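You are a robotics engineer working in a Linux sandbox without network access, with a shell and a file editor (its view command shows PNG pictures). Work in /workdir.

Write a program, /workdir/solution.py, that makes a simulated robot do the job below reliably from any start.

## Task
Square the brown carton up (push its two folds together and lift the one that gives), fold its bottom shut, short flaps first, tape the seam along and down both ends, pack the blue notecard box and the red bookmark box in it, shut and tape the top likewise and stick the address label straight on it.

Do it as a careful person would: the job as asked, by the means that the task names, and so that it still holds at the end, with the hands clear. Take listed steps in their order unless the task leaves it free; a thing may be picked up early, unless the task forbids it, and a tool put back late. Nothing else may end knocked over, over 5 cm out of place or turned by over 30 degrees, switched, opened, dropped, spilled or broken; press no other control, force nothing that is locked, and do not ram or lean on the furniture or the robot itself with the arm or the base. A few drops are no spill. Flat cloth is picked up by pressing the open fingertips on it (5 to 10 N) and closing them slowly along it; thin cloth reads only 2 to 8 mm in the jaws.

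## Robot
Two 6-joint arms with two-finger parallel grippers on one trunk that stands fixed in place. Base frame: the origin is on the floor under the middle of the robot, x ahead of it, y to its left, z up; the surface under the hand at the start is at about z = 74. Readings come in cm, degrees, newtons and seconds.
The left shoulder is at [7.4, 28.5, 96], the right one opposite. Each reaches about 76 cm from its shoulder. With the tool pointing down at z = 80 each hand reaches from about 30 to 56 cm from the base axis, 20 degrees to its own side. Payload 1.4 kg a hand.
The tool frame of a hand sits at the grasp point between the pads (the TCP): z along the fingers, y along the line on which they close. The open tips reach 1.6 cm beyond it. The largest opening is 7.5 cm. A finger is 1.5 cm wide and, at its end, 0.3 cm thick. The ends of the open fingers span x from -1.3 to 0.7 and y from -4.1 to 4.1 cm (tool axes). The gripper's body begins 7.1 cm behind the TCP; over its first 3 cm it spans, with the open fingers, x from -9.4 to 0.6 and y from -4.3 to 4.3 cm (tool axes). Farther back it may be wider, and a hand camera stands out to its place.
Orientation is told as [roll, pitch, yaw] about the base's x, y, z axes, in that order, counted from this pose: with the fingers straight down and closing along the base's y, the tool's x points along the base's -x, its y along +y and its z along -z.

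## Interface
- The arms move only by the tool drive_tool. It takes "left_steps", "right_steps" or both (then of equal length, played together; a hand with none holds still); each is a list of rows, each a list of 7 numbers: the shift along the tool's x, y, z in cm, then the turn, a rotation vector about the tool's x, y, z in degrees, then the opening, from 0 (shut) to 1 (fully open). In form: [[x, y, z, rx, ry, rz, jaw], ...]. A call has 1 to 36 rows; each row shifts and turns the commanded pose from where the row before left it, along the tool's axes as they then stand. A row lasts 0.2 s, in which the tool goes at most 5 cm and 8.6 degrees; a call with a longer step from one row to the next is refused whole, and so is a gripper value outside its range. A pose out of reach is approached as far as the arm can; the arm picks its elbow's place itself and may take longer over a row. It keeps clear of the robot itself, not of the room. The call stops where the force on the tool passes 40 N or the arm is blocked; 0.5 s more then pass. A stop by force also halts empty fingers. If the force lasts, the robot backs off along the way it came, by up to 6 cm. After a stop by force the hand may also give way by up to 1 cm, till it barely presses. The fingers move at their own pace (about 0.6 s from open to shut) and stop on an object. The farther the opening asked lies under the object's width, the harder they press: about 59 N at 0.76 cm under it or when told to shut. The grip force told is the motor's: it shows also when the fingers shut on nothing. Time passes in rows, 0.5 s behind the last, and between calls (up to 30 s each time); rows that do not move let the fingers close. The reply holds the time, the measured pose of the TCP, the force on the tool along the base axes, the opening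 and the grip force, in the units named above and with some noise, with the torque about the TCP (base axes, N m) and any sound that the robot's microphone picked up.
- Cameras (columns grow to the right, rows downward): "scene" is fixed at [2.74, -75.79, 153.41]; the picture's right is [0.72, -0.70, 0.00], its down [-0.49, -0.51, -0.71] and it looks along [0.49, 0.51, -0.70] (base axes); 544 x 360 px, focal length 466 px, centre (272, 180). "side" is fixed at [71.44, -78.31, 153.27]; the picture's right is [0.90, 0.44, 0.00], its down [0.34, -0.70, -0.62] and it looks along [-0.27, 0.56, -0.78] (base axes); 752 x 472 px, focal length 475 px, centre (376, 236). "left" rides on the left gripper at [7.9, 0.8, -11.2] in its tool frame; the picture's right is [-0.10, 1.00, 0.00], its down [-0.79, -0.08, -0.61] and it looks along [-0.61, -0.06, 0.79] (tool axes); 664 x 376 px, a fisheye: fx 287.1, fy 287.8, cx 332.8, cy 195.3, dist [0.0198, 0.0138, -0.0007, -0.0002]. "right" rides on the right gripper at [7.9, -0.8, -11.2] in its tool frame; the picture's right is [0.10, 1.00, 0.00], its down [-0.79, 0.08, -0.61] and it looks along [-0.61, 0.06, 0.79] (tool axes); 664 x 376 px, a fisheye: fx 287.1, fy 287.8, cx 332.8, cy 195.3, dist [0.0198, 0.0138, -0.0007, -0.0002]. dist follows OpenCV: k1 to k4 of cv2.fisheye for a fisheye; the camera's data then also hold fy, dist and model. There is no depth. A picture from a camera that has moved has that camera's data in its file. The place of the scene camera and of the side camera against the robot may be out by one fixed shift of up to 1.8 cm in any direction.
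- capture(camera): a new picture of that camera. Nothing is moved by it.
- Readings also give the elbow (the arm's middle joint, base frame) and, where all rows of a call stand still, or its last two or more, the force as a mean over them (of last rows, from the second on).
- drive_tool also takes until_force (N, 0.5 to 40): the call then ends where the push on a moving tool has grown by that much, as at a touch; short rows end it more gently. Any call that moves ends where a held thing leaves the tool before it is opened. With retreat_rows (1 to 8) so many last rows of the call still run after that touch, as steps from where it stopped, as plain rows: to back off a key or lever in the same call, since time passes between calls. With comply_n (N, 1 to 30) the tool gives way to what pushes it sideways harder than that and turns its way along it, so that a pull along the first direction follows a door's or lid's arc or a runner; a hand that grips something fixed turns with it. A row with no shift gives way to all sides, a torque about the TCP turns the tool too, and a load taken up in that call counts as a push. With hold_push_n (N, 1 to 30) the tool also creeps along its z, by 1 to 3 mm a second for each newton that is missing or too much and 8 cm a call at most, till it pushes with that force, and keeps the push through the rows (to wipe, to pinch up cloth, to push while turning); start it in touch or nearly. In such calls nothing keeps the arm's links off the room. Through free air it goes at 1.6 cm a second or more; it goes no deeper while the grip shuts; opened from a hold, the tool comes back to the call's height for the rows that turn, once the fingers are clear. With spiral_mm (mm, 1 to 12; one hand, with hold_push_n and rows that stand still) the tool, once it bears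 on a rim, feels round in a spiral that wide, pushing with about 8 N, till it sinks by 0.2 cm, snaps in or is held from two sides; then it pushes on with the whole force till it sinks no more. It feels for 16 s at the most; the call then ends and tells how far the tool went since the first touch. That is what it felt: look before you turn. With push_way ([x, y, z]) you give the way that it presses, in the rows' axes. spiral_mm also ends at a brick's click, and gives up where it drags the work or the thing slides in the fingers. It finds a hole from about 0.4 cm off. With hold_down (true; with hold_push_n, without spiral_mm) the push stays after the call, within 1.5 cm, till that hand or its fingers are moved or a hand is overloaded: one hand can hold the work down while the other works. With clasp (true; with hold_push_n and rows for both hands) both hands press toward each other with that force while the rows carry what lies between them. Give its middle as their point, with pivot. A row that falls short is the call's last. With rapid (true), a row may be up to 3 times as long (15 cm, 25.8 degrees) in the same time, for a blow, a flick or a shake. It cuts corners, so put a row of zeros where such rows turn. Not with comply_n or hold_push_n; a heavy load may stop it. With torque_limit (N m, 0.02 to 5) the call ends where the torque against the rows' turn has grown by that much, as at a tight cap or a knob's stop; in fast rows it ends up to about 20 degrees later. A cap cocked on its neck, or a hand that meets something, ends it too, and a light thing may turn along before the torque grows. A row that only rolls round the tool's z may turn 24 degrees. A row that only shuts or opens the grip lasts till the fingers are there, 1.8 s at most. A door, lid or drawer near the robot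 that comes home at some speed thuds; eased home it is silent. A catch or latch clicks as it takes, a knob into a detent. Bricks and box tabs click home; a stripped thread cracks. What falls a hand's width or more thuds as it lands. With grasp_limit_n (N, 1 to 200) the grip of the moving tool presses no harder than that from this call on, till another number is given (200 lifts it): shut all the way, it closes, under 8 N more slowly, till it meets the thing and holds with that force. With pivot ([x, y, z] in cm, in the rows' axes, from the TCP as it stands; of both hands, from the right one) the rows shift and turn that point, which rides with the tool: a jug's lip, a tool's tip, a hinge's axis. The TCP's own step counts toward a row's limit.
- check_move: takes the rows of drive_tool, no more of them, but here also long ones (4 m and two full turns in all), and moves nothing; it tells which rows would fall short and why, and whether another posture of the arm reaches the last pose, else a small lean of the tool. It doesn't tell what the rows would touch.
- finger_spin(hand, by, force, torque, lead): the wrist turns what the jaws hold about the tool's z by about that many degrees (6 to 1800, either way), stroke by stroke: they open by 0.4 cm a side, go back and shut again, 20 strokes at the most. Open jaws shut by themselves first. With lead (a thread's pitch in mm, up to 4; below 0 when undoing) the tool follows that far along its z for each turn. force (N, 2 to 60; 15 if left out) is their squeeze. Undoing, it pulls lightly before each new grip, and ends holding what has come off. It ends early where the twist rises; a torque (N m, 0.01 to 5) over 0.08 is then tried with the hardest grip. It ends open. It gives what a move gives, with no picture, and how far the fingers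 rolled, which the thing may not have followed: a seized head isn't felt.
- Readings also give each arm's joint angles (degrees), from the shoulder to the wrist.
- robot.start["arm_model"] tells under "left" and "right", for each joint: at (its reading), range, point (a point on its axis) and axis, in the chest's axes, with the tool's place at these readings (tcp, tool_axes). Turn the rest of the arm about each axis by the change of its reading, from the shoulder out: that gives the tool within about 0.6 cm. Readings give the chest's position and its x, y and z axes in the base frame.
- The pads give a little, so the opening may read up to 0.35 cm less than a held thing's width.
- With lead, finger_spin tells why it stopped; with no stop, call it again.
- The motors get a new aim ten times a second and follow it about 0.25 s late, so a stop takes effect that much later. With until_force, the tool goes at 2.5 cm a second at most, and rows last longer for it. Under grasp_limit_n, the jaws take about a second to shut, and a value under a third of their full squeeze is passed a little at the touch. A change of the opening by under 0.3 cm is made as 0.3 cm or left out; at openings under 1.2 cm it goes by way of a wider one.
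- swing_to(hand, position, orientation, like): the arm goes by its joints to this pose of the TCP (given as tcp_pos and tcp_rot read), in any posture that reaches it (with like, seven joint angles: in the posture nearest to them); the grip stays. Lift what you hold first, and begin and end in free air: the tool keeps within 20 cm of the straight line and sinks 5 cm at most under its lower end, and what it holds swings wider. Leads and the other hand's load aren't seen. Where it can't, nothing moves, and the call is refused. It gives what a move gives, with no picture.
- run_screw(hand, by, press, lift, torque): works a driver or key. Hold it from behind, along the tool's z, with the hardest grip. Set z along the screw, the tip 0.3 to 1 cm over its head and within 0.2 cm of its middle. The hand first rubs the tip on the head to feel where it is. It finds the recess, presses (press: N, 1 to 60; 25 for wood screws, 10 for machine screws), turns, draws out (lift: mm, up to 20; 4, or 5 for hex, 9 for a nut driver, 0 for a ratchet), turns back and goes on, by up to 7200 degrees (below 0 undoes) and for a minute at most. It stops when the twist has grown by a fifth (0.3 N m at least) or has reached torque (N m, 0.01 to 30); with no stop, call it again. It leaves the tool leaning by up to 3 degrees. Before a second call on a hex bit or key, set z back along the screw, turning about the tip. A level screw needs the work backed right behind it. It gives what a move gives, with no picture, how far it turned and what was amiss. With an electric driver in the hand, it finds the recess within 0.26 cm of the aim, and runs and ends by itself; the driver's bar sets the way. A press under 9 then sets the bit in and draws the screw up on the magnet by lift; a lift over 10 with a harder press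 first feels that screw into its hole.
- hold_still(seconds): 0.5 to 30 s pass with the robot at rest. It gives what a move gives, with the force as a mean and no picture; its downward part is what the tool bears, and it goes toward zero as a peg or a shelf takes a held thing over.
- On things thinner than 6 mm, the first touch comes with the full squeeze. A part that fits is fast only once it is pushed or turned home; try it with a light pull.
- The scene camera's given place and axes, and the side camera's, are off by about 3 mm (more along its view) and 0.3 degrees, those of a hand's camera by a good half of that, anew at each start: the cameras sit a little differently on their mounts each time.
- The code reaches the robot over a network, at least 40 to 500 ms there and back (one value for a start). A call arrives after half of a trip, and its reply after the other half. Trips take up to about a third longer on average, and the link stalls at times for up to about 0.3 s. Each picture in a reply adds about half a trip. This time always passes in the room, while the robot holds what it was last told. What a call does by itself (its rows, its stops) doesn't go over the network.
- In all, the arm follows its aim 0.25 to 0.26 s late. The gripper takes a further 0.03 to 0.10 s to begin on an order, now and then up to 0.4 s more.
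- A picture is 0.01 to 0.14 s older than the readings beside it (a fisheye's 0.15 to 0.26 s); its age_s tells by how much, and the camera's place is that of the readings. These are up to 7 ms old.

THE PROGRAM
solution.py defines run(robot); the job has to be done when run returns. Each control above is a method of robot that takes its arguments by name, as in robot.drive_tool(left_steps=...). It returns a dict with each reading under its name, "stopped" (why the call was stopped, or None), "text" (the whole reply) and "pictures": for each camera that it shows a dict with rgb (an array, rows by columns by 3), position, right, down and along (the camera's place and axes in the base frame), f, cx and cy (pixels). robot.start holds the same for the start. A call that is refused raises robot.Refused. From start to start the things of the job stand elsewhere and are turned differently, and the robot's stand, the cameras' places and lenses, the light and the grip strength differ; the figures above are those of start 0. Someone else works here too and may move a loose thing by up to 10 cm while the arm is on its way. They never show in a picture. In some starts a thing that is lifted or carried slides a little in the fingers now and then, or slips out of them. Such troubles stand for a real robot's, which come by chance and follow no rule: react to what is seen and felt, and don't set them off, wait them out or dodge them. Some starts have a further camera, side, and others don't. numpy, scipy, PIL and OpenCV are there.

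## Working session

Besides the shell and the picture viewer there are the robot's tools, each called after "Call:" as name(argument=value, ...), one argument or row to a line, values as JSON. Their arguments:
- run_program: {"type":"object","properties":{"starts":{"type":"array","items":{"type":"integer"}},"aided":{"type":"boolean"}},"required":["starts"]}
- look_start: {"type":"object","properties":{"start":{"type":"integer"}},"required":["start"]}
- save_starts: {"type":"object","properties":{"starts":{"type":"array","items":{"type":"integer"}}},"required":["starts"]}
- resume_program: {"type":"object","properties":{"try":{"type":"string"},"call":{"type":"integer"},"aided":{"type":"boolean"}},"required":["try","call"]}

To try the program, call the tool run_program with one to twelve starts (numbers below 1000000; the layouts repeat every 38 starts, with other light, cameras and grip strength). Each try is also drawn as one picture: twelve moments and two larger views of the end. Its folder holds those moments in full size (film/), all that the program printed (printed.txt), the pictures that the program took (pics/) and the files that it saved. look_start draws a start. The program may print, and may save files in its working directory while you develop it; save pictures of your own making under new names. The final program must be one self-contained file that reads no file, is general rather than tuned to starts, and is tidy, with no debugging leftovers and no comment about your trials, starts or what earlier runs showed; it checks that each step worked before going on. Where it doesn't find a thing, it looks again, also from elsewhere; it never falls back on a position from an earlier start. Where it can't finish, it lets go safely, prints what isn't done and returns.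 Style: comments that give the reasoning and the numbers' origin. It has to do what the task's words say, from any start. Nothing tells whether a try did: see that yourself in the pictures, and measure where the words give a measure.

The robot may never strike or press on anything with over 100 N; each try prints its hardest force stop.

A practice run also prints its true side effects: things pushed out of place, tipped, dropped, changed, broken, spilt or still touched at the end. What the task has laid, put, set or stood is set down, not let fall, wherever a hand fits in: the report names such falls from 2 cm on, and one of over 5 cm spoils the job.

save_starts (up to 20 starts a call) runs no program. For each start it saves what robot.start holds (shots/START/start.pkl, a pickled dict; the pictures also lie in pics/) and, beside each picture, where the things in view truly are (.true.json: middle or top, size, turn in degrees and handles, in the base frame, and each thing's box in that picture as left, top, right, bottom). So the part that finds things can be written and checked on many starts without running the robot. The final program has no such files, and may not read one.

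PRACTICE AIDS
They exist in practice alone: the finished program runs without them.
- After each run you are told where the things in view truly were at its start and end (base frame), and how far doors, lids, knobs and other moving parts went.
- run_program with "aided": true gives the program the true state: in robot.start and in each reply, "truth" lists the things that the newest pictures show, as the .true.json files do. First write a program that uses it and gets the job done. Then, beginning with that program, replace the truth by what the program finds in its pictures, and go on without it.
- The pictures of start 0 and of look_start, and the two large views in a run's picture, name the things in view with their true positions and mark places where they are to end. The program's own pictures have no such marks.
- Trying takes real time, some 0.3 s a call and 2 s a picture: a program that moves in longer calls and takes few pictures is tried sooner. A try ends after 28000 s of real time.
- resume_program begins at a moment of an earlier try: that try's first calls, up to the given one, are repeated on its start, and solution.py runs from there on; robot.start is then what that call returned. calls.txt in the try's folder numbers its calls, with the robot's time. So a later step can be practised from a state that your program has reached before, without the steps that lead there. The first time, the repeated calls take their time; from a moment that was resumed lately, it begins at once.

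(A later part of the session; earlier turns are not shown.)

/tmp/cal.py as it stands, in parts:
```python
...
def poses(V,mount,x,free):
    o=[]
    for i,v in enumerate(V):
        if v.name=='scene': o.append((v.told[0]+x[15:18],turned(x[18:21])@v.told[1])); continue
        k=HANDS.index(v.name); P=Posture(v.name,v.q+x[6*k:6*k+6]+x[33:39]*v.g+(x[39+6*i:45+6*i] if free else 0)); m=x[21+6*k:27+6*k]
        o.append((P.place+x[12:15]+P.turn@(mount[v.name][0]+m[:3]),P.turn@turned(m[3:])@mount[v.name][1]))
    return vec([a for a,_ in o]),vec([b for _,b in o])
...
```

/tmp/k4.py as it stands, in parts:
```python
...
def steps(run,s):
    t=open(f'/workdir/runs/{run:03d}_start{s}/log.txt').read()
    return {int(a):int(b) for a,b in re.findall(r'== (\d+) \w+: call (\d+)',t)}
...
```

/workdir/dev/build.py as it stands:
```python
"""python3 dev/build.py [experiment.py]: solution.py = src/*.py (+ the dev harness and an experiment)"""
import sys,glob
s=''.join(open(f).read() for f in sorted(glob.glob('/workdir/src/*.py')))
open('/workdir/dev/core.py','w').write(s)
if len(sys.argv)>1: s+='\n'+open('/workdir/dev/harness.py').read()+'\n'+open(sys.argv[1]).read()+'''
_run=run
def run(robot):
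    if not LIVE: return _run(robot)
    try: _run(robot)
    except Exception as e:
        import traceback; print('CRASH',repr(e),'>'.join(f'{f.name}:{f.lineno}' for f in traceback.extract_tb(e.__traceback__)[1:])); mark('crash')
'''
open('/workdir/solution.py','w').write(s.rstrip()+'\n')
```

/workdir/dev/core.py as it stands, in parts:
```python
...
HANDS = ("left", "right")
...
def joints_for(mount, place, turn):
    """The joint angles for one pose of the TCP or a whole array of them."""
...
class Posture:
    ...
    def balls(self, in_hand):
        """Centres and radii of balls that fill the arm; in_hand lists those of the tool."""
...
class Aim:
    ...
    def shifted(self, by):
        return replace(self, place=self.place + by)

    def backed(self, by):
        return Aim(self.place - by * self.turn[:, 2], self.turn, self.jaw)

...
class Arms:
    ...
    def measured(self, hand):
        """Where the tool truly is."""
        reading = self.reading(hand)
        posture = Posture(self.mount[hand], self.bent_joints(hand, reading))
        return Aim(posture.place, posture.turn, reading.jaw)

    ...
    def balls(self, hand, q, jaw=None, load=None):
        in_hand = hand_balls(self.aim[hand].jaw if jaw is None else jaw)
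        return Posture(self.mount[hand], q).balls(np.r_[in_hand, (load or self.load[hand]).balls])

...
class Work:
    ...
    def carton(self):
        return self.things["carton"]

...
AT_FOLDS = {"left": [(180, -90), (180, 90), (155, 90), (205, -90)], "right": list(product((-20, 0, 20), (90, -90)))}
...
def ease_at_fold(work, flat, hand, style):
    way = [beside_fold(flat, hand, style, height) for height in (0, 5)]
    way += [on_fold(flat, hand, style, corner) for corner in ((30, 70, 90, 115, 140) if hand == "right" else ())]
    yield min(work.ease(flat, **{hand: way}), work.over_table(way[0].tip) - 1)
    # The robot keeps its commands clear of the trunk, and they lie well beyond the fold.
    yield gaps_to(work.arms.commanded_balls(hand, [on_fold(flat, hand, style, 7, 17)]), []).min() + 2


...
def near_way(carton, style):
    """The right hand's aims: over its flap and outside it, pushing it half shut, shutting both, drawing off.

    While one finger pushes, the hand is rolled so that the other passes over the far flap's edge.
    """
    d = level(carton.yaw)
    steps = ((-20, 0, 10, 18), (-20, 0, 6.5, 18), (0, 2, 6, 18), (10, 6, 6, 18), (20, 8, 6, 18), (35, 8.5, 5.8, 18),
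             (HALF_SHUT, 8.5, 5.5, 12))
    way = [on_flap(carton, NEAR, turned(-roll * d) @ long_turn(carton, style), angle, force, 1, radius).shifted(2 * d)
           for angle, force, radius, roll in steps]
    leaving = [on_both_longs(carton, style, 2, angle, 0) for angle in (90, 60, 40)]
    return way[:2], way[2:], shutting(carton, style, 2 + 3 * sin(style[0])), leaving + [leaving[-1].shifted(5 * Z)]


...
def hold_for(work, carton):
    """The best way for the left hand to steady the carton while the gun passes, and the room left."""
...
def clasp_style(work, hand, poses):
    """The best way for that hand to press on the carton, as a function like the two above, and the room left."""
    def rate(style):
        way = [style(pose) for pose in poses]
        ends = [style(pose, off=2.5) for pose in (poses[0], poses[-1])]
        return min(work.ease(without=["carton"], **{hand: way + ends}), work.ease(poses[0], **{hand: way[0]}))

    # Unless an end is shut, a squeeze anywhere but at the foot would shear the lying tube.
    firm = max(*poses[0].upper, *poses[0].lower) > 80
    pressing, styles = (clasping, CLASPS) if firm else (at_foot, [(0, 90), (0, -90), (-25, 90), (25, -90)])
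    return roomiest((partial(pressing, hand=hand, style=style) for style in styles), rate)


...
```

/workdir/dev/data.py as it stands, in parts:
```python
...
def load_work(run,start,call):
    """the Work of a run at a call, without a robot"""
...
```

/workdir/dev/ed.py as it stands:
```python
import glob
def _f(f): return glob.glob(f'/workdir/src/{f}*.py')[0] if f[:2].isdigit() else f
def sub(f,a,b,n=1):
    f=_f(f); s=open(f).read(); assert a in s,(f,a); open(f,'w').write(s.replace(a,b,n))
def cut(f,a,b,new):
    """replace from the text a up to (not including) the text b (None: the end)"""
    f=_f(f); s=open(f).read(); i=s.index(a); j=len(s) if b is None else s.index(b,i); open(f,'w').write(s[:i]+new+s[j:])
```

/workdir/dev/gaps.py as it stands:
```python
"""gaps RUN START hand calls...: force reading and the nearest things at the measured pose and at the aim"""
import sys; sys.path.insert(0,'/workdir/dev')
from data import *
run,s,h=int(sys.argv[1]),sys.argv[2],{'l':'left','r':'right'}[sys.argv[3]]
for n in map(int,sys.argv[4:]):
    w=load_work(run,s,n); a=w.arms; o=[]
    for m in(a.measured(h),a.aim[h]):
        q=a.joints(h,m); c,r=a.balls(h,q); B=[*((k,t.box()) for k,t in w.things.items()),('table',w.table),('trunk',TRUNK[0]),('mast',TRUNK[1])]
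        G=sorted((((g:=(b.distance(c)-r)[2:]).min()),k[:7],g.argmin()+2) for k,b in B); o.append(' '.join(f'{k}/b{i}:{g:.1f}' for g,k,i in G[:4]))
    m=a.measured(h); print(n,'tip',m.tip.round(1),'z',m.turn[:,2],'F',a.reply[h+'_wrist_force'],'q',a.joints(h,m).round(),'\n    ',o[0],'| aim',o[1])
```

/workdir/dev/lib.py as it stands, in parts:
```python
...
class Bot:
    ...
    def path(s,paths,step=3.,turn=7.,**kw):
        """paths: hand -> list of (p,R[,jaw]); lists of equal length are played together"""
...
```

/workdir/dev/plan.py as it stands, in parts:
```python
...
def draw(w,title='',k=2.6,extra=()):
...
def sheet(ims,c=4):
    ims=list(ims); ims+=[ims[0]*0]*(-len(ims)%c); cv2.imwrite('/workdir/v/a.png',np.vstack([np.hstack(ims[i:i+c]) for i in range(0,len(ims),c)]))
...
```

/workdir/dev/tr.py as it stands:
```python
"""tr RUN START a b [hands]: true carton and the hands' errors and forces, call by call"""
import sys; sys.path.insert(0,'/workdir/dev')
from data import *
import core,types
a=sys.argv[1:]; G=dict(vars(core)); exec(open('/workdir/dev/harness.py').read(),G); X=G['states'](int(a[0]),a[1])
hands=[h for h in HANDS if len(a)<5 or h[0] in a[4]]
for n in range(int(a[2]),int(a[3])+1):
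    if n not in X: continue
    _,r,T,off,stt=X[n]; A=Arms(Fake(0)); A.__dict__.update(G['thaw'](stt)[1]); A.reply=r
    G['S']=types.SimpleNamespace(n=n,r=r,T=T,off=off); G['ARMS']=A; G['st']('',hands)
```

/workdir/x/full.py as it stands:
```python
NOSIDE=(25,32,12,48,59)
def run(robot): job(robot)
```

```bash
cd /workdir && python3 dev/gaps.py 102 13 l 158 160 161 | cut -c1-250;  python3 dev/gaps.py 102 32 l 147 149 150 | cut -c1-250; cat > /tmp/c3.py <<'E'
import sys; sys.path.insert(0,'/workdir/dev'); sys.path.insert(0,'/tmp')
from plan import *
ims=[]
for s,n in (('13',160),('32',149)):
    w=load_work(102,s,n); im=draw(w,s,k=5); c,r=w.arms.balls('left',joints_for(w.arms.mount['left'],w.arms.measured('left').place,w.arms.measured('left').turn))
    for p,rr in zip(c,r):
        if p[2]<90: cv2.circle(im,(int((45-p[1])*5),int((95-p[0])*5)),int(rr*5),(0,150,0))
    ims.append(im)
    for h in HANDS: print([(st,np.round(list(ease_at_fold(w,w.carton,h,st)),1).tolist()) for st in AT_FOLDS[h]])
sheet(ims,2)
E
python3 /tmp/c3.py
```

```text
158 tip [42.1 -3.6 79. ] z [ 0.17 -0.52 -0.84] F [1.0, -1.2, -0.2] q [-31.  44.  95.  18. -23. -57.] 
     label/b43:1.5 label f/b25:3.2 carton/b38:4.2 table/b38:4.9 | aim label/b43:1.6 label f/b25:3.4 carton/b38:4.4 table/b38:5.0
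160 tip [41.9 -3.5 76.7] z [ 0.16 -0.52 -0.84] F [-10.7, 6.9, 15.9] q [-30.  47.  97.  14. -23. -56.] 
     label/b37:0.7 label f/b19:1.5 carton/b32:2.5 table/b38:2.6 | aim label/b18:-0.4 table/b38:-0.1 label f/b19:0.7 carton/b32:1.6
161 tip [41.4 -3.2 76.7] z [ 0.14 -0.44 -0.88] F [0.3, -0.2, 0.0] q [-31.  46.  95.  20. -19. -63.] 
     label/b37:1.1 label f/b19:2.5 table/b38:2.5 carton/b32:2.5 | aim carton/b32:-0.4 label/b18:-0.3 table/b38:-0.0 label f/b19:0.5
147 tip [42.6 -2.9 79.5] z [ 0.12 -0.53 -0.84] F [-1.1, -0.5, 0.5] q [-30.  45.  91.  21. -23. -49.] 
     label/b43:1.8 label f/b25:3.8 carton/b38:4.7 table/b38:5.3 | aim label/b43:1.7 label f/b25:3.6 carton/b38:4.4 table/b38:5.0
149 tip [42.3 -2.8 76.9] z [ 0.12 -0.53 -0.84] F [-10.4, 8.6, 15.1] q [-30.  48.  92.  17. -23. -49.] 
     label/b37:0.7 label f/b19:1.8 carton/b32:2.5 table/b38:2.7 | aim label/b18:-0.4 table/b38:-0.1 label f/b18:0.9 carton/b32:1.6
150 tip [42.  -2.6 76.9] z [ 0.11 -0.47 -0.88] F [-0.5, 0.1, -0.3] q [-31.  48.  91.  21. -20. -55.] 
     label/b37:0.9 label f/b19:2.6 carton/b32:2.6 table/b38:2.8 | aim carton/b32:-0.4 label/b18:-0.3 table/b38:-0.0 label f/b19:0.7Traceback (most recent call last):
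  File "/tmp/c3.py", line 9, in <module>
    for h in HANDS: print([(st,np.round(list(ease_at_fold(w,w.carton,h,st)),1).tolist()) for st in AT_FOLDS[h]])
                                        ~~~~^^^^^^^^^^^^^^^^^^^^^^^^^^^^^^^
  File "/workdir/dev/core.py", line 1708, in ease_at_fold
    yield gaps_to(work.arms.commanded_balls(hand, [on_fold(flat, hand, style, 7, 17)]), []).min() + 2
                  ~~~~~~~~~~~~~~~~~~~~~~~~~^^^^^^^^^^^^^^^^^^^^^^^^^^^^^^^^^^^^^^^^^^^
  File "/workdir/dev/core.py", line 420, in commanded_balls
    commands = [self.command_for(hand, aim, load) for aim in way]
                ~~~~~~~~~~~~~~~~^^^^^^^^^^^^^^^^^
  File "/workdir/dev/core.py", line 337, in command_for
    raise Failed(f"the {hand} hand cannot reach {aim.place.round()}")
core.Failed: the left hand cannot reach [42. -5. 76.]
```

View /workdir/v/a.png

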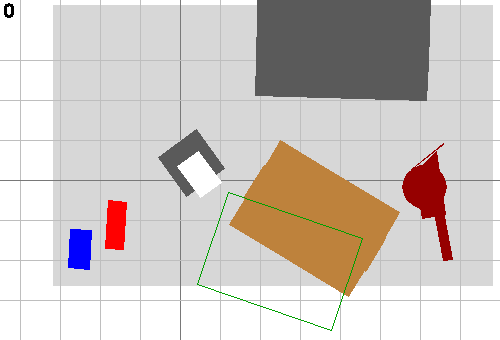

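```bash
cd /workdir && sed -n '/^class Thing/,/^class Carton/p' src/30_shapes.py; sed -n '/^def brick/,$p' src/30_shapes.py; cat src/80_label.py
```

```text
class Thing:
    """A rigid thing: its outline as convex parts, and the box around it, in its own frame."""
    name: str
    material: str
    size: np.ndarray
    outline: list
    place: np.ndarray = field(default_factory=lambda: np.zeros(3))
    turn: np.ndarray = field(default_factory=lambda: np.eye(3))

    def parts(self):
        return [self.place + part @ self.turn.T for part in self.outline]

    def box(self):
        return Box(self.place, self.turn, self.size / 2)

    def slid(self, change):
        return replace(self, place=self.place + (*change[:2], 0), turn=turned(Z * change[2]) @ self.turn)

    def tumbled(self, change):
        return replace(self, place=self.place + change[:3], turn=turned(change[3:]) @ self.turn)

    @property
    def yaw(self):
        return heading(self.turn[:, 0])


def brick(name, material, size, height=None):
    size = vec(size)
    return Thing(name, material, size, [block(*np.outer(size, (-0.5, 0.5)))],
                 Z * (TABLE + (height or size[2] / 2)))


def lidded(name, material, size):
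    """A box of which only the lid, the upper three fifths, is coloured."""
    x, y, z = np.outer(size, (-0.5, 0.5))
    return replace(brick(name, material, size), outline=[block(x, y, z * (0.2, 1))])


def plan_votes(views, material, height, table):
    """On a 1 cm grid at that height: how far the pictures agree that the material is there."""
    grid = PLAN[::PER_CM, ::PER_CM] * (1, 1, 0) + Z * height
    total, count = np.zeros(grid.shape[:2]), np.zeros(grid.shape[:2])
    for view in views:
        colours, free = view.sample(grid)
        rays = grid - view.place
        weight = free * np.maximum(-rays[..., 2] / np.linalg.norm(rays, axis=-1) - 0.3, 0)
        total += weight * (2 * colour_classes(colours, view)[material] - 1)
        count += weight
    votes = (total / (count + 0.05)).astype(np.float32)
    return grid, np.where(table.distance(PLAN[::PER_CM, ::PER_CM]) < 0.1, votes, np.minimum(votes, 0))


def search_plan(views, thing, table, others=()):
    """The place and turn, to about 1 cm and 5 degrees, at which the thing's plan fits best."""
    grid, votes = plan_votes(views, thing.material, thing.place[2], table)
    for parts in (other.parts() for other in others):
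        votes[silhouette(votes.shape, np.concatenate(parts)[:, 1::-1] - grid[0, 0, 1::-1], parts) > 0] = -0.5
    half = int(np.linalg.norm((np.concatenate(thing.parts()) - thing.place)[:, :2], axis=1).max()) + 3
    best = (-np.inf, None)
    for yaw in range(0, 360, 6):
        parts = thing.slid((0, 0, yaw)).parts()
        inside = silhouette((2 * half + 1,) * 2, (np.concatenate(parts) - thing.place)[:, 1::-1] + half, parts)
        # The rim around it must not be of the same colour, or any larger patch would do.
        rim = cv2.dilate(inside, np.ones((5, 5), np.uint8)) - inside
        fit = cv2.filter2D(votes, -1, inside / inside.sum() - 0.5 * rim / rim.sum(),
                           borderType=cv2.BORDER_CONSTANT)
        at = np.unravel_index(fit.argmax(), fit.shape)
        if fit[at] > best[0]:
            best = (fit[at], thing.slid((*(grid[at] - thing.place)[:2], yaw)))
    return best[1]


# ---------------------------------------------------------------- the things of the job

# Sizes are those of the things themselves. The carton: between the middles of its walls.
LENGTH, WIDTH, HEIGHT, CARD = 21.0, 14.4, 9.6, 0.35
# Per wall (two short, two long): its flaps' creases from mid-height, their length and width.
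CREASE, FLAP, FLAP_WIDTH = vec(4.4, 4.4, 4.8, 4.8), vec(7.2, 7.2, 7.4, 7.4), vec(13.4, 13.4, 20.4, 20.4)


@dataclass
class Carton:
def brick(name, material, size, height=None):
    size = vec(size)
    return Thing(name, material, size, [block(*np.outer(size, (-0.5, 0.5)))],
                 Z * (TABLE + (height or size[2] / 2)))


def lidded(name, material, size):
    """A box of which only the lid, the upper three fifths, is coloured."""
    x, y, z = np.outer(size, (-0.5, 0.5))
    return replace(brick(name, material, size), outline=[block(x, y, z * (0.2, 1))])


def plan_votes(views, material, height, table):
    """On a 1 cm grid at that height: how far the pictures agree that the material is there."""
    grid = PLAN[::PER_CM, ::PER_CM] * (1, 1, 0) + Z * height
    total, count = np.zeros(grid.shape[:2]), np.zeros(grid.shape[:2])
    for view in views:
        colours, free = view.sample(grid)
        rays = grid - view.place
        weight = free * np.maximum(-rays[..., 2] / np.linalg.norm(rays, axis=-1) - 0.3, 0)
        total += weight * (2 * colour_classes(colours, view)[material] - 1)
        count += weight
    votes = (total / (count + 0.05)).astype(np.float32)
    return grid, np.where(table.distance(PLAN[::PER_CM, ::PER_CM]) < 0.1, votes, np.minimum(votes, 0))


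def search_plan(views, thing, table, others=()):
    """The place and turn, to about 1 cm and 5 degrees, at which the thing's plan fits best."""
    grid, votes = plan_votes(views, thing.material, thing.place[2], table)
    for parts in (other.parts() for other in others):
        votes[silhouette(votes.shape, np.concatenate(parts)[:, 1::-1] - grid[0, 0, 1::-1], parts) > 0] = -0.5
    half = int(np.linalg.norm((np.concatenate(thing.parts()) - thing.place)[:, :2], axis=1).max()) + 3
    best = (-np.inf, None)
    for yaw in range(0, 360, 6):
        parts = thing.slid((0, 0, yaw)).parts()
        inside = silhouette((2 * half + 1,) * 2, (np.concatenate(parts) - thing.place)[:, 1::-1] + half, parts)
        # The rim around it must not be of the same colour, or any larger patch would do.
        rim = cv2.dilate(inside, np.ones((5, 5), np.uint8)) - inside
        fit = cv2.filter2D(votes, -1, inside / inside.sum() - 0.5 * rim / rim.sum(),
                           borderType=cv2.BORDER_CONSTANT)
        at = np.unravel_index(fit.argmax(), fit.shape)
        if fit[at] > best[0]:
            best = (fit[at], thing.slid((*(grid[at] - thing.place)[:2], yaw)))
    return best[1]


# ---------------------------------------------------------------- the things of the job

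# Sizes are those of the things themselves. The carton: between the middles of its walls.
LENGTH, WIDTH, HEIGHT, CARD = 21.0, 14.4, 9.6, 0.35
# Per wall (two short, two long): its flaps' creases from mid-height, their length and width.
CREASE, FLAP, FLAP_WIDTH = vec(4.4, 4.4, 4.8, 4.8), vec(7.2, 7.2, 7.4, 7.4), vec(13.4, 13.4, 20.4, 20.4)


@dataclass
class Carton:
    """The axes run along the long walls, across them, and through the tube to its upper end.

    Walls and flaps are counted: short at +x, short at -x, long at +y, long at -y.
    A flap is at 0 degrees in line with its wall and at 90 when shut.
    """
    place: np.ndarray
    turn: np.ndarray
    corner: float = 90.0
    upper: np.ndarray = field(default_factory=lambda: np.zeros(4))
    lower: np.ndarray = field(default_factory=lambda: np.zeros(4))
    name = "carton"
    material = "card"

    def walls(self):
        """Each wall's middle, the direction along it and its inward normal."""
        d, n, _ = self.turn.T
        short, out = n * sin(self.corner) - d * cos(self.corner), d * sin(self.corner) + n * cos(self.corner)
        middles = self.place + vec(d * LENGTH, -d * LENGTH, short * WIDTH, -short * WIDTH) / 2
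        return middles, vec(short, short, d, d), vec(-out, out, -n, n)

    def parts(self):
        middles, along, inward = self.walls()
        u = self.turn[:, 2]
        plates = [(middles, along * vec(WIDTH, WIDTH, LENGTH, LENGTH)[:, None], CREASE[:, None] * 2 * u, inward)]
        for end, angles in ((u, self.upper[:, None]), (-u, self.lower[:, None])):
            reach = (end * cos(angles) + inward * sin(angles)) * FLAP[:, None]
            plates.append((middles + CREASE[:, None] * end + reach / 2, along * FLAP_WIDTH[:, None], reach,
                           inward * cos(angles) - end * sin(angles)))
        signs = block((-0.5, 0.5), (-0.5, 0.5), (-CARD / 2, CARD / 2))
        return [part for centres, *edges in plates for part in centres[:, None] + signs @ np.stack(edges, axis=1)]

    def hinge(self, k):
        """The middle of an upper flap's crease, and the way in which it folds."""
        middles, _, inward = self.walls()
        return middles[k] + CREASE[k] * self.turn[:, 2], inward[k]

    def box(self):
        return self.bounds

    @cached_property
    def bounds(self):
        corners = (np.concatenate(self.parts()) - self.place) @ self.turn
        low, high = corners.min(axis=0), corners.max(axis=0)
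        return Box(self.place + self.turn @ (low + high) / 2, self.turn, (high - low) / 2)

    def slid(self, change):
        return replace(self, place=self.place + (*change[:2], 0), turn=turned(Z * change[2]) @ self.turn)

    def bent(self, change):
        """Slid, with its corner angle changed, and the upper flaps if the change goes on."""
        corner = self.corner + change[3]
        rise = self.turn[2, 1] * WIDTH / 2 * (sin(corner) - sin(self.corner))
        return replace(self, place=self.place + rise * Z, corner=corner,
                       upper=self.upper + (change[4:] if len(change) > 4 else 0)).slid(change)

    @property
    def yaw(self):
        return heading(self.turn[:, 0])


def lying_carton(place, yaw, corner):
    """The tube on one of its long walls."""
    d = level(yaw)
    return Carton(vec(*place[:2], TABLE + CARD / 2 + WIDTH / 2 * sin(corner)), np.c_[d, Z, cross(d, Z)], corner)


def standing_carton(place, yaw, on_flaps):
    """The tube on end: on its open flaps, or on its shut bottom."""
    if on_flaps:
        return Carton(vec(*place[:2], TABLE + CREASE[2] + FLAP[2]), turned(Z * yaw))
    return Carton(vec(*place[:2], TABLE + CREASE[2] + CARD / 2), turned(Z * yaw), lower=SHUT)


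SHUT = np.full(4, 90.0)
# Two layers of card with a little air between them.
FLAT = 3.5
GOODS = (lidded("blue notecard box", "blue", (5.4, 9.6, 3.2)), lidded("red bookmark box", "red", (4.6, 12, 2.6)))
# To the arms the label is thick, or it would slip between the balls that stand for a hand.
LABEL = replace(brick("label", "white", (6.4, 9.6, 0.02), height=7.5), size=vec(6.4, 9.6, 2.4))
FEEDER = brick("label feeder", None, (12, 11.8, 7.5))
# The leaflet leans back on a stand; its white lower margin is what is looked for.
LEAFLET_FOOT = brick("leaflet", "white", (1.5, 42, 1.5))
ROLL = vec(3.75, 0.85, 0)
# The roll, the handle, the tape on its way to the roller, and the plate that carries them.
GUN = Thing("tape gun", "gun", vec(30.7, 12.5, 5.8),
            [drum(*ROLL[:2], (-2.35, 2.45), 5.4), block((-15.25, -3), (-2.8, -0.6), (-1.75, 1.75)),
             vec([(*xy, z) for xy in ((8.6, 3.2), (13.3, -5.7), (13.6, -5.6)) for z in (-2.35, 2.45)]),
             vec((-4, 2.7, -2.8), (7.5, 2.7, -2.8), (12, -3.7, -2.8), (-4, -3, -2.8))], Z * (TABLE + 2.9))
# What the roll looks like from above, however the gun lies: at least this patch.
ANY_ROLL = Thing(GUN.name, "gun", vec(9, 9, 2), [drum(0, 0, (-1, 1), 4.5)], Z * (TABLE + 4.3))


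# ---------------------------------------------------------------- the label

# The label sticks 2.3 cm out of its feeder; the fingertips take this much of that.
BITE = 1.4
# Ways to pinch it: how steeply the fingers come down, their slant in its plane, and the roll.
AT_LABEL = list(product((35, 45), (-25, 0, -50, -70, 25), (90, -90)))
# As the leaflet shows it: the label's middle lies this far from the seam, on the near flap.
BESIDE_SEAM = 3.5


def label_from(end, towards, pitch):
    """The label with its held end at a point, running towards a heading and dipping by the pitch."""
    turn = turned(Z * (towards - 90)) @ turned(-X * pitch)
    return replace(LABEL, place=end + turn[:, 1] * LABEL.size[1] / 2, turn=turn)


def held_end(label):
    return label.place - label.turn[:, 1] * LABEL.size[1] / 2


def label_grip(style):
    turn = pointing(90 + style[1], 90, style[2])
    return Grip((BITE - LABEL.size[1] / 2) * Y - turn @ TIP, turn, 0.4, 0)


def peeling(label, style):
    """Aims for: before the label and astride it; pinching it and peeling it up off the feeder.

    Its first 3.2 cm bend up into line with the fingers, so the hand rises as they shut.
    """
    grip, pitch, towards = label_grip(style), style[0], wrap(label.yaw + 90, 180)
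    end = label.place - LABEL.size[1] / 2 * level(towards)
    steps = ((BITE * sin(pitch), 0), (3.2 * sin(pitch), 3.2 - 3.2 * cos(pitch)), (4, 0.8), (7, 2), (12, 2))
    astride, *lifted = (grip.aim(label_from(end + up * Z + ahead * level(towards), towards, pitch))
                        for up, ahead in steps)
    astride.jaw = grip.opening
    return [astride.shifted(-4 * level(towards + style[1])), astride], lifted


def sticking(carton, grip, up, jaw=0):
    """The label's held end that far over its place. The label slopes, so its far end lands 0.7 cm short."""
    end = top_of(carton) + carton.turn @ vec(LABEL.size[1] / 2 - 0.7, BESIDE_SEAM, up)
    return grip.aim(label_from(end, carton.yaw + 180, 35), jaw)


def dabbing(carton, slant, along, across=0.0, force=0.0, up=0.0):
    """The right fingertips, 3 cm apart, on the label."""
    point = top_of(carton) + carton.turn @ vec(along, BESIDE_SEAM + across, up)
    return tips_at(point, pointing(carton.yaw + slant, 30), 0.4, -force * Z)


def label_style(work):
    """The best ways for the left hand to take the label and the right one to press it on, and the room left."""
    carton, label = work.carton, work.things[LABEL.name]

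    def rate(choice):
        style, slant = choice
        yield work.ease(work.things[FEEDER.name], label, left=chain(*peeling(label, style)))
        yield work.ease(carton, left=[sticking(carton, label_grip(style), up) for up in (12, 2)],
                        right=dabbing(carton, slant, -3))

    return roomiest(product(AT_LABEL, (-20, -40)), rate)


def label_in_hand(work, grip):
    """The grip as the cameras show it. The label may have turned between the pads, and it droops a little."""
    tool = work.arms.measured("left")
    held = grip.held(LABEL, tool)

    def bent(change):
        turn = held.turn @ turned(Z * change[2]) @ turned(-X * (6 + change[3]))
        return replace(held, place=held_end(held) + held.turn @ (*change[:2], 0) + turn[:, 1] * LABEL.size[1] / 2, turn=turn)

    views = work.look_at("right", held.place, 25, facing=held.turn[:, 2]) + work.picture(*work.eyes.fixed)
    found = work.fit(held, views, bent, (0.4, 0.4, 3, 4))
    if not found:
        check(not work.fit(work.things[LABEL.name], views), "the fingers have missed the label")
        return grip
    turn = axes(held.turn[:, 2], found.turn[:, 0])
    return grip.showing(replace(held, place=held_end(found) + turn[:, 1] * LABEL.size[1] / 2, turn=turn), tool)


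def within_reach(work, grip):
    """The grip, allowing for a little twist of the label where the wrist would else be at its limit."""
    def twisted(angle):
        turn = turned(Y * angle)
        return replace(grip, place=turn @ grip.place, turn=turn @ grip.turn)

    return choose("bring the label down", map(twisted, (0, 3, -3, 6, -6, 10, -10)),
                  lambda one: slack(work.arms.joints("left", [sticking(work.carton, one, up) for up in (3, 2)])).min() - 1,
                  ample=3)


def clear_feeder(work):
    """Drag the carton, where needed, to where the label can be taken and brought to it."""
    def rate(goal):
        yield work.over_table(goal.box().corners()) + 2
        yield work.passage(sliding(work.carton, goal))
        yield label_style(work.supposing(goal))[1]

    for enough in (0.8, 0.4, 0):
        if (now := label_style(work)[1]) > enough:
            return
        spots = product(work.edge + np.arange(8, 28, 3), range(-34, -8, 4), (work.carton.yaw, 115, 100))
        goal, room = best_place(work.carton, spots, rate)
        if room > now + 0.4:
            attempt(work, drag, goal)
            work.inspect()


def stick_label(work):
    arms = work.arms
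    label = work.things[LABEL.name]
    work.note(feeder_under(work.find(label, work.look_at("left", label.place, 25) + work.picture(*work.eyes.fixed))))
    clear_feeder(work)
    carton, ((style, slant), room) = work.carton, label_style(work)
    check(room > NO_ROOM, "there is no room to take the label")
    (before, astride), (pinched, *lifted) = peeling(work.things[LABEL.name], style)
    work.rest("right")
    work.travel(left=before)
    arms.move(step=1, left=astride)
    arms.move(step=0.4, left=pinched)
    arms.move(step=1, left=lifted)
    # It hangs 7 cm below the fingers and its glue must touch nothing on the way.
    grip = label_grip(style)
    arms.load["left"] = replace(grip.load(LABEL), weight=0)
    carry(work, "left", LABEL.name, [lifted[-1].towards(sticking(carton, grip, 14), k) for k in np.linspace(0, 1, 12)])
    arms.load["left"] = Load()
    grip = within_reach(work, label_in_hand(work, grip))
    # The far end lands first and is pressed on; the held end then slides off the lower finger.
    arms.move(step=1, left=sticking(carton, grip, 3))
    work.travel(LABEL.name, right=dabbing(carton, slant, -3, up=5))
    arms.move(step=1, right=[dabbing(carton, slant, -3, force=force) for force in (0, 6)])
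    arms.move(step=1, left=sticking(carton, grip, 2))
    arms.grip("left", 0.25)
    arms.move(step=1, left=sticking(carton, grip, 3.2, 0.25).shifted(4 * level(carton.yaw)))
    del work.things[LABEL.name]


def press_label(work):
    """The pads grip so well that a wipe would drag the carton along, so the label is dabbed down."""
    arms, carton, spots = work.arms, work.carton, np.linspace(-3.8, 3.8, 6)
    work.rest("left")
    arms.move(step=1, right=replace(arms.aim["right"], force=np.zeros(3)).shifted(3 * Z))
    slant = choose("press the label on", (-20, -40, -60, -80),
                   lambda slant: work.ease(carton, right=[dabbing(carton, slant, along) for along in spots]))
    work.travel(right=dabbing(carton, slant, spots[0], up=3))
    for along in spots:
        arms.move(step=1, right=[dabbing(carton, slant, along, up=1.5), dabbing(carton, slant, along, force=6)])
        arms.move(step=1, right=dabbing(carton, slant, along, up=1.5))
    arms.move(right=dabbing(carton, slant, spots[-1], up=6))


def check_label(work):
    carton = work.inspect()
    wanted = label_from(top_of(carton) + carton.turn @ vec(LABEL.size[1] / 2, BESIDE_SEAM, 0), carton.yaw + 180, 0)
    found = work.fit(wanted, work.look_at("right", wanted.place, 22) + work.picture(*work.eyes.fixed))
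    check(found and alike(found, wanted, 2, 5), "the label is not seen to lie straight on the carton")
```

```bash
cd /workdir && PYTHONPATH=dev python3 - <<'E'
from ed import *
sub('60','for height in (0, 5)]','for height in (0, 2.5, 5)]')
sub('65','leaving + [leaving[-1].shifted(5 * Z)]','leaving + [leaving[-1].backed(5)]')
sub('75','firm = max(*poses[0].upper, *poses[0].lower) > 80','firm = max(*poses[0].upper, *poses[0].lower) > 65')
E
python3 dev/build.py x/full.py; grep -n "== [67]" runs/102_start48/log.txt; cat dev/tg.py | head -30
```

```text
14:== 6 close_longs: call 206 t=459 cpu=50
26:== 7 tape: call 279 t=603 cpu=54
"""tg RUN START a b: true roller against the true carton, call by call"""
import sys; sys.path.insert(0,'/workdir/dev')
from data import *
import core,types
a=sys.argv[1:]; G=dict(vars(core)); exec(open('/workdir/dev/harness.py').read(),G); X=G['states'](int(a[0]),a[1]); f1=G['f1']
for n in range(int(a[2]),int(a[3])+1):
    if n not in X: continue
    _,r,T,off,stt=X[n]; A=Arms(Fake(0)); D=G['thaw'](stt); A.__dict__.update(D[1]); A.reply=r
    G['S']=types.SimpleNamespace(n=n,r=r,T=T,off=off); G['ARMS']=A
    if 'right' not in D[0]['carried']: continue
    K=D[0]['things']['carton']; c,d,_,u=G['tframe'](); d=d*np.sign(d@level(K.yaw)); F=np.c_[d,np.cross(Z,d),Z]
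    k=TAPING.held(GUN,A.measured('right')); t=T['red tape gun']; e=vec(t['centre'])+off-k.place; rr=k.place+k.turn@ROLLER
    print(n,'roller',f1((rr-c-4.97*Z)@F),f'lean{np.degrees(np.arctan2(-k.turn[:,0]@d,-k.turn[2,0])):.0f}','slid',f1(e@k.turn),'carton',f1((c-K.place)@F),f'{wrap(heading(d)-K.yaw):.0f}','F',f1(G['push']('right')@F),'L',f1(G['push']('left')@F),r.get('heard') or '')
```

```bash
cd /workdir && python3 dev/tg.py 102 48 238 266 | cut -c1-200; python3 dev/tr.py 102 48 246 262 l | cut -c1-200
```

```text
238 roller [-3.4 0.2 1.2] lean9 slid [0.1 0.3 -0.3] carton [-0.0 -0.2 -0.1] -0 F [0.5 -0.0 -2.9] L [0.4 0.0 -0.4] 
239 roller [-3.4 0.2 1.2] lean9 slid [0.1 0.2 -0.3] carton [0.0 -0.2 -0.1] 0 F [0.4 -0.1 -3.0] L [1.2 0.5 -17.4] 
240 roller [2.4 0.3 1.2] lean19 slid [0.2 0.3 -0.3] carton [0.0 -0.2 -0.1] 0 F [0.4 -0.8 -4.8] L [0.9 0.3 -17.5] rip, rip
241 roller [8.5 0.4 1.0] lean29 slid [0.2 0.3 -0.2] carton [0.0 -0.2 -0.0] 0 F [0.2 -1.4 -4.9] L [0.9 0.3 -17.5] rip, rip
242 roller [9.9 0.4 1.0] lean31 slid [0.1 0.4 -0.3] carton [0.0 -0.2 -0.0] 0 F [0.3 -1.3 -3.5] L [0.9 0.3 -17.5] rip
243 roller [9.9 0.4 1.0] lean31 slid [0.1 0.4 -0.3] carton [0.0 -0.2 -0.0] 0 F [0.3 -1.4 -3.6] L [0.9 0.3 -17.5] 
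244 roller [10.2 0.4 1.0] lean32 slid [0.0 0.3 -0.3] carton [0.0 -0.2 -0.0] 0 F [-0.5 -1.4 2.8] L [1.4 0.4 -17.5] 
245 roller [13.0 0.0 1.3] lean33 slid [0.0 0.3 -0.3] carton [-0.0 -0.2 -0.0] -0 F [-0.6 -1.8 2.9] L [1.2 0.4 -17.5] 
246 roller [13.0 0.0 1.3] lean33 slid [0.0 0.3 -0.3] carton [-0.0 -0.2 -0.0] -0 F [-0.6 -1.8 3.0] L [1.2 0.4 -17.5] 
247 roller [12.8 0.2 -2.0] lean43 slid [0.1 0.3 -0.2] carton [-0.0 -0.2 -0.0] -0 F [-0.1 -0.8 3.3] L [1.4 0.4 -17.5] 
248 roller [12.3 0.3 -2.2] lean47 slid [0.1 0.1 -0.2] carton [-1.3 -1.6 -0.1] 9 F [-4.0 -0.3 3.4] L [3.8 0.1 -17.5] rip
249 roller [12.3 0.5 -4.2] lean48 slid [0.1 0.1 -0.2] carton [-1.3 -1.6 -0.1] 9 F [-4.6 -1.0 2.8] L [3.9 -0.1 -17.5] rip
250 roller [12.3 0.5 -5.8] lean48 slid [0.1 0.2 -0.2] carton [-1.3 -1.6 -0.1] 9 F [-4.7 -1.1 2.8] L [3.9 -0.1 -17.5] 
251 roller [12.7 0.6 -5.4] lean42 slid [0.1 0.1 -0.2] carton [-2.5 -2.5 -0.1] 17 F [-5.2 -1.2 3.4] L [3.9 -0.6 -17.5] snap
252 roller [13.0 0.4 -5.2] lean33 slid [0.0 0.0 -0.2] carton [-2.5 -2.5 -0.1] 17 F [-6.7 -2.3 1.1] L [3.8 -0.5 -17.5] 
253 roller [13.3 0.1 -5.1] lean27 slid [0.0 0.0 -0.2] carton [-2.5 -2.5 -0.1] 17 F [-1.8 -0.7 3.0] L [2.9 -0.5 -17.4] 
254 roller [18.0 -2.2 -3.6] lean24 slid [0.1 0.1 -0.3] carton [-2.5 -2.5 -0.1] 17 F [-0.8 -1.1 2.8] L [1.5 0.1 -17.6] 
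255 roller [-12.8 7.0 -4.6] lean-34 slid [0.3 -0.1 -0.3] carton [-2.4 -2.5 -0.1] 16 F [-1.6 -1.0 3.5] L [1.6 -0.5 0.4] 
256 roller [-33.4 18.0 -6.0] lean171 slid [0.5 0.3 -0.2] carton [-2.4 -2.5 -0.1] 16 F [-0.2 -1.3 3.9] L [1.6 -0.5 0.3] 
257 roller [-39.3 25.0 -9.2] lean91 slid [0.5 0.3 -0.4] carton [-2.4 -2.5 -0.1] 16 F [-0.6 -1.5 3.5] L [1.6 -0.5 0.3] 
258 roller [-39.3 24.9 -9.3] lean91 slid [0.4 0.3 -0.4] carton [-2.4 -2.5 -0.1] 16 F [-0.5 -1.4 3.6] L [1.6 -0.5 0.3] 
259 roller [-39.3 24.9 -9.3] lean91 slid [0.4 0.3 -0.4] carton [-2.4 -2.5 -0.1] 16 F [-0.5 -1.4 3.6] L [1.6 -0.5 0.3] 
260 roller [-39.3 24.9 -9.3] lean91 slid [0.4 0.3 -0.4] carton [-2.4 -2.5 -0.1] 16 F [-0.5 -1.4 3.6] L [1.6 -0.5 0.3] 
261 roller [-39.3 24.9 -9.3] lean91 slid [0.4 0.3 -0.4] carton [-2.4 -2.5 -0.1] 16 F [-0.5 -1.4 3.6] L [1.6 -0.5 0.3] 
262 roller [-39.3 25.0 -13.5] lean91 slid [0.4 0.3 -0.3] carton [-2.4 -2.5 -0.1] 16 F [-0.8 -1.2 2.9] L [1.6 -0.4 0.3] 
#246  c[40.4 -11.9 86.2] hd126 dz-0.00 th90 sh87 B:90,90,90,90 T:-0,-0,1,1 L e[0.2 -0.1 0.5] F[-1.0 0.7 -17.5] w0.0
#247  c[40.4 -11.9 86.2] hd126 dz-0.00 th90 sh87 B:90,90,90,90 T:-0,-0,1,1 L e[0.2 -0.1 0.5] F[-1.1 0.8 -17.5] w0.0
#248  c[42.3 -11.8 86.1] hd136 dz0.00 th90 sh87 B:90,90,90,90 T:-0,-0,1,0 L e[0.2 -0.0 0.5] F[-2.7 2.6 -17.5] w0.0
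#249  c[42.3 -11.8 86.1] hd136 dz0.00 th90 sh87 B:90,90,90,90 T:-0,-0,1,0 L e[0.2 -0.1 0.4] F[-2.7 2.8 -17.5] w0.0
#250  c[42.3 -11.8 86.1] hd136 dz0.00 th90 sh87 B:90,90,90,90 T:-0,-0,1,0 L e[0.2 -0.1 0.4] F[-2.7 2.8 -17.5] w0.0
#251  c[43.7 -11.5 86.1] hd143 dz0.00 th90 sh87 B:90,90,90,90 T:-0,-0,1,-0 L e[0.2 -0.1 0.4] F[-2.7 2.8 -17.5] w0.0
#252  c[43.8 -11.5 86.1] hd143 dz0.00 th90 sh87 B:90,90,90,90 T:-0,-0,0,-0 L e[0.2 -0.0 0.4] F[-2.8 2.7 -17.5] w0.0
#253  c[43.8 -11.5 86.1] hd143 dz0.00 th90 sh87 B:90,90,90,90 T:-0,-0,0,-0 L e[0.2 -0.1 0.4] F[-2.0 2.1 -17.4] w0.0
#254  c[43.8 -11.5 86.1] hd143 dz0.00 th90 sh87 B:90,90,90,90 T:-0,-0,0,-0 L e[0.2 -0.1 0.4] F[-1.2 0.8 -17.6] w0.0
#255  c[43.7 -11.5 86.1] hd142 dz0.00 th90 sh87 B:90,90,90,90 T:-0,-0,1,-0 L e[0.1 -0.1 -0.3] F[-0.9 1.3 0.4] w0.0
#256  c[43.7 -11.5 86.1] hd142 dz0.00 th90 sh87 B:90,90,90,90 T:-0,-0,1,-0 L e[0.1 -0.1 -0.2] F[-1.0 1.3 0.3] w0.0
#257  c[43.7 -11.5 86.1] hd142 dz0.00 th90 sh87 B:90,90,90,90 T:-0,-0,1,-0 L e[0.1 -0.1 -0.2] F[-1.0 1.3 0.3] w0.0
#258  c[43.7 -11.5 86.1] hd142 dz0.00 th90 sh87 B:90,90,90,90 T:-0,-0,1,-0 L e[0.1 -0.1 -0.2] F[-1.0 1.3 0.3] w0.0
#259  c[43.7 -11.5 86.1] hd142 dz0.00 th90 sh87 B:90,90,90,90 T:-0,-0,1,-0 L e[0.1 -0.1 -0.2] F[-1.0 1.3 0.3] w0.0
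#260  c[43.7 -11.5 86.1] hd142 dz0.00 th90 sh87 B:90,90,90,90 T:-0,-0,1,-0 L e[0.1 -0.1 -0.2] F[-1.0 1.3 0.3] w0.0
#261  c[43.7 -11.5 86.1] hd142 dz0.00 th90 sh87 B:90,90,90,90 T:-0,-0,1,-0 L e[0.1 -0.1 -0.2] F[-1.0 1.3 0.3] w0.0
#262  c[43.7 -11.5 86.1] hd142 dz0.00 th90 sh87 B:90,90,90,90 T:-0,-0,1,-0 L e[0.2 -0.1 -0.2] F[-1.0 1.3 0.3] w0.0
```

```bash
cd /workdir && cat > /tmp/c4.py <<'E'
import sys; sys.path.insert(0,'/workdir/dev'); sys.path.insert(0,'/tmp')
from plan import *
from k4 import steps
import core
for run,ss in ((102,'25 32 24 10 48 59'),(101,'25 32 24 21 12 31')):
  for s in ss.split():
    w=load_work(run,s,steps(run,s)[6]); o=[]
    for along in (3,4,5,6,7):
        core.HOLDS=list(product((along,), (-105, -90), (72, 80), (-80, -45, 0)))
        h,r=hold_for(w,w.carton); o.append(f'{along}:{r:.1f}')
    print(run,s,w.carton.place[:2].round(1),round(w.carton.yaw),*o)
E
python3 /tmp/c4.py; sed -n 1,12p dev/ends.py; python3 dev/ends.py 102:48 102:10
```

```text
102 25 [ 42.6 -12.7] 129 3:1.6 4:1.7 5:1.9 6:2.1 7:2.0
102 32 [ 42.1 -18.6] 119 3:-1.1 4:-0.6 5:-0.2 6:0.1 7:0.6
102 24 [ 42.2 -13.9] 124 3:-0.2 4:0.1 5:0.6 6:1.0 7:1.3
102 10 [ 38.8 -11.7] 124 3:0.7 4:0.9 5:1.0 6:1.2 7:1.5
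102 48 [ 40.4 -12.2] 126 3:1.3 4:1.4 5:1.6 6:1.8 7:2.0
102 59 [ 41.8 -14.5] 131 3:2.5 4:2.8 5:2.6 6:2.3 7:2.2
101 25 [ 42.4 -17.2] 123 3:-0.4 4:0.2 5:0.7 6:1.3 7:1.8
101 32 [ 42.5 -18.2] 118 3:-1.1 4:-1.2 5:-1.0 6:-0.4 7:0.0
101 24 [ 42.4 -17.1] 116 3:-1.1 4:-1.1 5:-1.2 6:-1.0 7:-0.8
101 21 [ 41.6 -13.6] 123 3:-0.7 4:-0.3 5:-0.0 6:0.5 7:0.7
101 12 [ 42.2 -14.1] 120 3:-1.2 4:-1.0 5:-0.5 6:0.1 7:0.5
101 31 [ 41.9 -13.5] 126 3:0.3 4:0.5 5:0.8 6:1.3 7:1.7
"""ends RUN:START...: seam and both end walls at every tape check, rectified"""
import sys; sys.path.insert(0,'/workdir/dev')
from plan import *
import re
rows=[]
for a in sys.argv[1:]:
    run,s,*only=map(int,a.split(':')); L=open(f'runs/{run:03d}_start{s}/log.txt').read()
    for m in re.finditer(r'#(\d+) seen .*\[90 90 90 90\]',L):
        n=int(m[1]); step=int(re.findall(r'== (\d+) ',L[:m.start()])[-1])+1
        if step not in(7,14) or only and step not in only: continue
        w=load_work(run,s,n+1); c=w.carton; A=load_views(run,s,n+1,n+12); V=[v for v in A if v.camera in HANDS][:2]; A=V+[v for v in A if v.camera not in HANDS][:len(w.eyes.fixed)]
        d=level(c.yaw); top=top_of(c); ends=[(top+o*(LENGTH+CARD)/2,o) for o in(d,-d)]
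48 7 273 [0. 0. 0.]
48 14 521 [0. 0. 0.]
10 7 315 [0. 0. 0.]
10 14 520 [0.52 1.   0.  ]
10 14 536 [0.66 1.   1.  ]
10 14 618 [0.2 0.  0. ]
```

View /workdir/v/a.png

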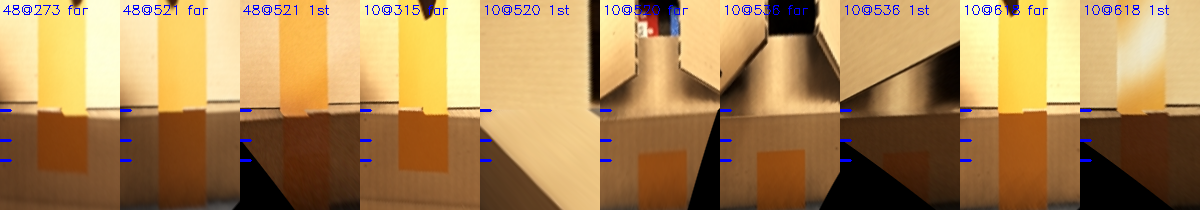

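```bash
cd /workdir && python3 /tmp/c1.py 102 12 120 'product((45,46,47),(-20,-17,-14),(124,130,135))'; python3 /tmp/c1.py 102 0 165 'product((36,38,41),(-25,-22,-19),(124,130))'
```

```text
34.00000000000004 [47.86 -7.82 81.18] 92.21932938167194
edge gap reach both shL shR lgL lgR hold clL clR pass pinch
45 -20 124  -0.2  17.8   4.6   7.7   0.6   4.0   7.3  -5.9   1.2   5.2   7.2   7.7   3.2
45 -20 130  -1.0  17.4   0.7   7.2  -5.3   3.1   7.3  -6.9   1.7   4.5   6.1   7.9   4.9
45 -20 135  -1.5  17.1  -5.3   6.7  -5.3   2.3   7.3  -7.9  -5.8   4.2   3.7   8.2   5.5
45 -17 124  -0.2  17.7   5.2   7.9   3.3   4.2   7.3  -5.2   0.4   5.2   5.7   7.6   6.6
45 -17 130  -1.0  17.3   4.4   7.5   2.5   3.4   7.3  -6.6   1.5   4.5   7.5   7.9   7.9
45 -17 135  -1.5  17.0  -5.3   7.1   2.3   2.6   7.3  -7.5   2.1   4.2   6.1   8.1   8.6
45 -14 124  -0.2  16.1   5.8   8.0   4.2   4.2   7.3   0.8  -0.8   5.2   7.0   7.6   9.8
45 -14 130  -1.0  17.1   5.1   7.7   4.2   3.6   7.3  -6.2   1.4   4.5   4.5   7.8  10.9
45 -14 135  -1.5  16.9   2.2   7.3   2.9   2.7   7.3  -7.4   2.1   4.2   7.7   8.0  11.6
46 -20 124   1.8  17.0   4.7   7.6  -5.3   3.6   7.3  -6.4   1.0   3.6   6.8   7.5  10.5
46 -20 130   1.0  16.6  -5.3   7.1  -5.3   2.6   7.3  -7.5   1.7   5.2   6.2   7.8   3.9
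46 -20 135   0.5  16.3  -5.3   6.6  -5.3   2.9   7.3  -8.5  -5.8   4.8   3.5   8.0   4.5
46 -17 124   1.8  16.9   5.3   7.8   2.3   3.9   7.3  -5.7   0.1   3.6   5.6   7.5   5.2
46 -17 130   1.0  16.5   2.9   7.4   2.7   2.9   7.3  -7.2   1.5   5.2   7.3   7.7   6.9
46 -17 135   0.5  16.2  -5.3   7.0   1.2   2.9   7.3  -8.2   1.3   4.8   5.9   7.9   7.6
46 -14 124   1.8  15.3   5.9   7.9   4.2   4.0   7.3  -4.7  -1.2   3.6   6.9   7.4   8.4
46 -14 130   1.0  16.3   5.2   7.6   4.1   3.0   7.3  -6.8   1.1   5.2   4.2   7.6   9.8
46 -14 135   0.5  16.1   0.6   7.2   2.8   2.1   7.3  -8.1   1.9   4.8   7.4   7.8  10.5
47 -20 124   3.8  16.2   4.4   7.5  -5.3   3.1   7.3  -6.9   0.8   3.9   6.4   7.4   9.0
47 -20 130   3.0  15.8  -5.3   7.0  -5.3   2.9   7.3  -8.2   1.5   3.9   6.3   7.6   2.7
47 -20 135   2.5  15.5  -5.3   6.5  -5.3   2.9   7.3  -9.3  -5.8   3.6   3.3   7.8   3.5
47 -17 124   3.8  16.0   5.4   7.7   3.2   3.4   7.3  -6.2  -0.1   3.9   5.4   7.3   3.7
47 -17 130   3.0  15.6   1.4   7.3   1.7   2.3   7.3  -7.9   1.4   3.9   7.0   7.6   5.8
47 -17 135   2.5  15.4  -5.3   6.8   0.3   2.9   7.3  -9.1  -0.2   3.6   5.7   7.8   6.5
47 -14 124   3.8  14.6   6.0   7.8   4.2   3.5   7.3  -5.2  -1.4   3.9   6.6   7.2   6.8
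47 -14 130   3.0  15.5   4.4   7.4   4.0   2.4   7.3  -7.5   0.9   3.9   3.9   7.5   8.7
47 -14 135   2.5  15.3  -5.3   7.0   2.6   2.9   7.3  -9.3   1.6   3.6   7.2   7.7   9.4
[ 44.  -18.   86.2] 117.99999999999999 -1.0466948601479302  -1.0  18.4   5.5   8.1   4.0   4.2   7.3   1.6  -1.5   5.4   6.7   7.6   4.3
AttributeError("'Fake' object has no attribute 'drive_tool'")
23.666666666666686 [ 38.67 -24.    81.22] 90.0
edge gap reach both shL shR lgL lgR hold clL clR pass pinch
36 -25 124   2.5  11.8   2.2   6.7  -5.3   4.2   7.3  -4.8   2.0   6.6   5.0   2.0   5.2
36 -25 130   1.6  12.4   1.4   6.3  -5.3   4.2   5.0  -6.6   1.2   5.2   3.7   1.8   5.2
36 -22 124   2.5  10.1   2.2   7.1   3.9   4.2   7.3   0.9   2.0   6.7   6.5   1.5   5.2
36 -22 130   1.6  10.5   0.3   6.7   3.3   4.2   5.0  -4.9   1.0   5.3   5.6   1.3   5.2
36 -19 124   2.5   8.5   2.2   7.5   3.9   4.2   7.3   1.5   1.9   6.7   5.0   1.1   5.2
36 -19 130   1.6   8.5   0.3   7.2   3.8   4.2   5.0   0.7   1.0   5.3   7.6   0.8   5.2
38 -25 124   6.5  10.2   3.1   6.9  -5.3   4.2   7.3  -5.0   2.0   6.9   5.2   1.8   5.2
38 -25 130   5.6  10.9   1.0   6.5  -5.3   4.2   6.7  -6.2   2.1   5.6   3.7   1.9   5.2
38 -22 124   6.5   8.5   3.5   7.3   2.2   4.2   7.3   0.6   1.8   6.9   6.6   1.6   5.2
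38 -22 130   5.6   8.9   2.6   6.9   1.8   4.2   6.7  -5.2   2.1   5.9   5.6   1.4   5.2
38 -19 124   6.5   6.8   3.9   7.7   3.9   4.2   7.3   1.2   1.6   6.9   5.0   1.1   5.2
38 -19 130   5.6   7.0   2.5   7.3   2.2   4.2   6.7  -4.6   2.1   6.2   7.7   0.9   5.2
41 -25 124  12.5   7.8   3.4   7.2  -5.3   4.2   7.3  -5.5   1.6   7.4   5.4   1.1   5.2
41 -25 130  11.6   8.6  -5.3   6.7  -5.3   3.8   7.3  -6.4   2.1   6.2   3.5   1.5   5.2
41 -22 124  12.5   6.0   3.8   7.5   0.5   4.2   7.3  -5.0   1.5   7.4   6.8   0.8   5.2
41 -22 130  11.6   6.6   3.2   7.1  -5.3   4.2   7.3  -5.8   2.1   6.4   5.5   1.3   5.2
41 -19 124  12.5   4.3   4.3   7.8   3.4   4.2   7.3   0.6   1.3   7.4   4.8   0.6   5.2
41 -19 130  11.6   4.7   3.8   7.4   3.6   4.2   7.3  -5.4   2.1   6.8   7.8   0.9   5.2
[ 35.67 -23.    86.2 ] 117.99999999999999 1.3841284822272322   3.0   9.9   3.4   7.2   2.3   4.2   7.3   1.5   1.4   6.9   4.6   1.9   5.2
AttributeError("'Fake' object has no attribute 'drive_tool'")
```

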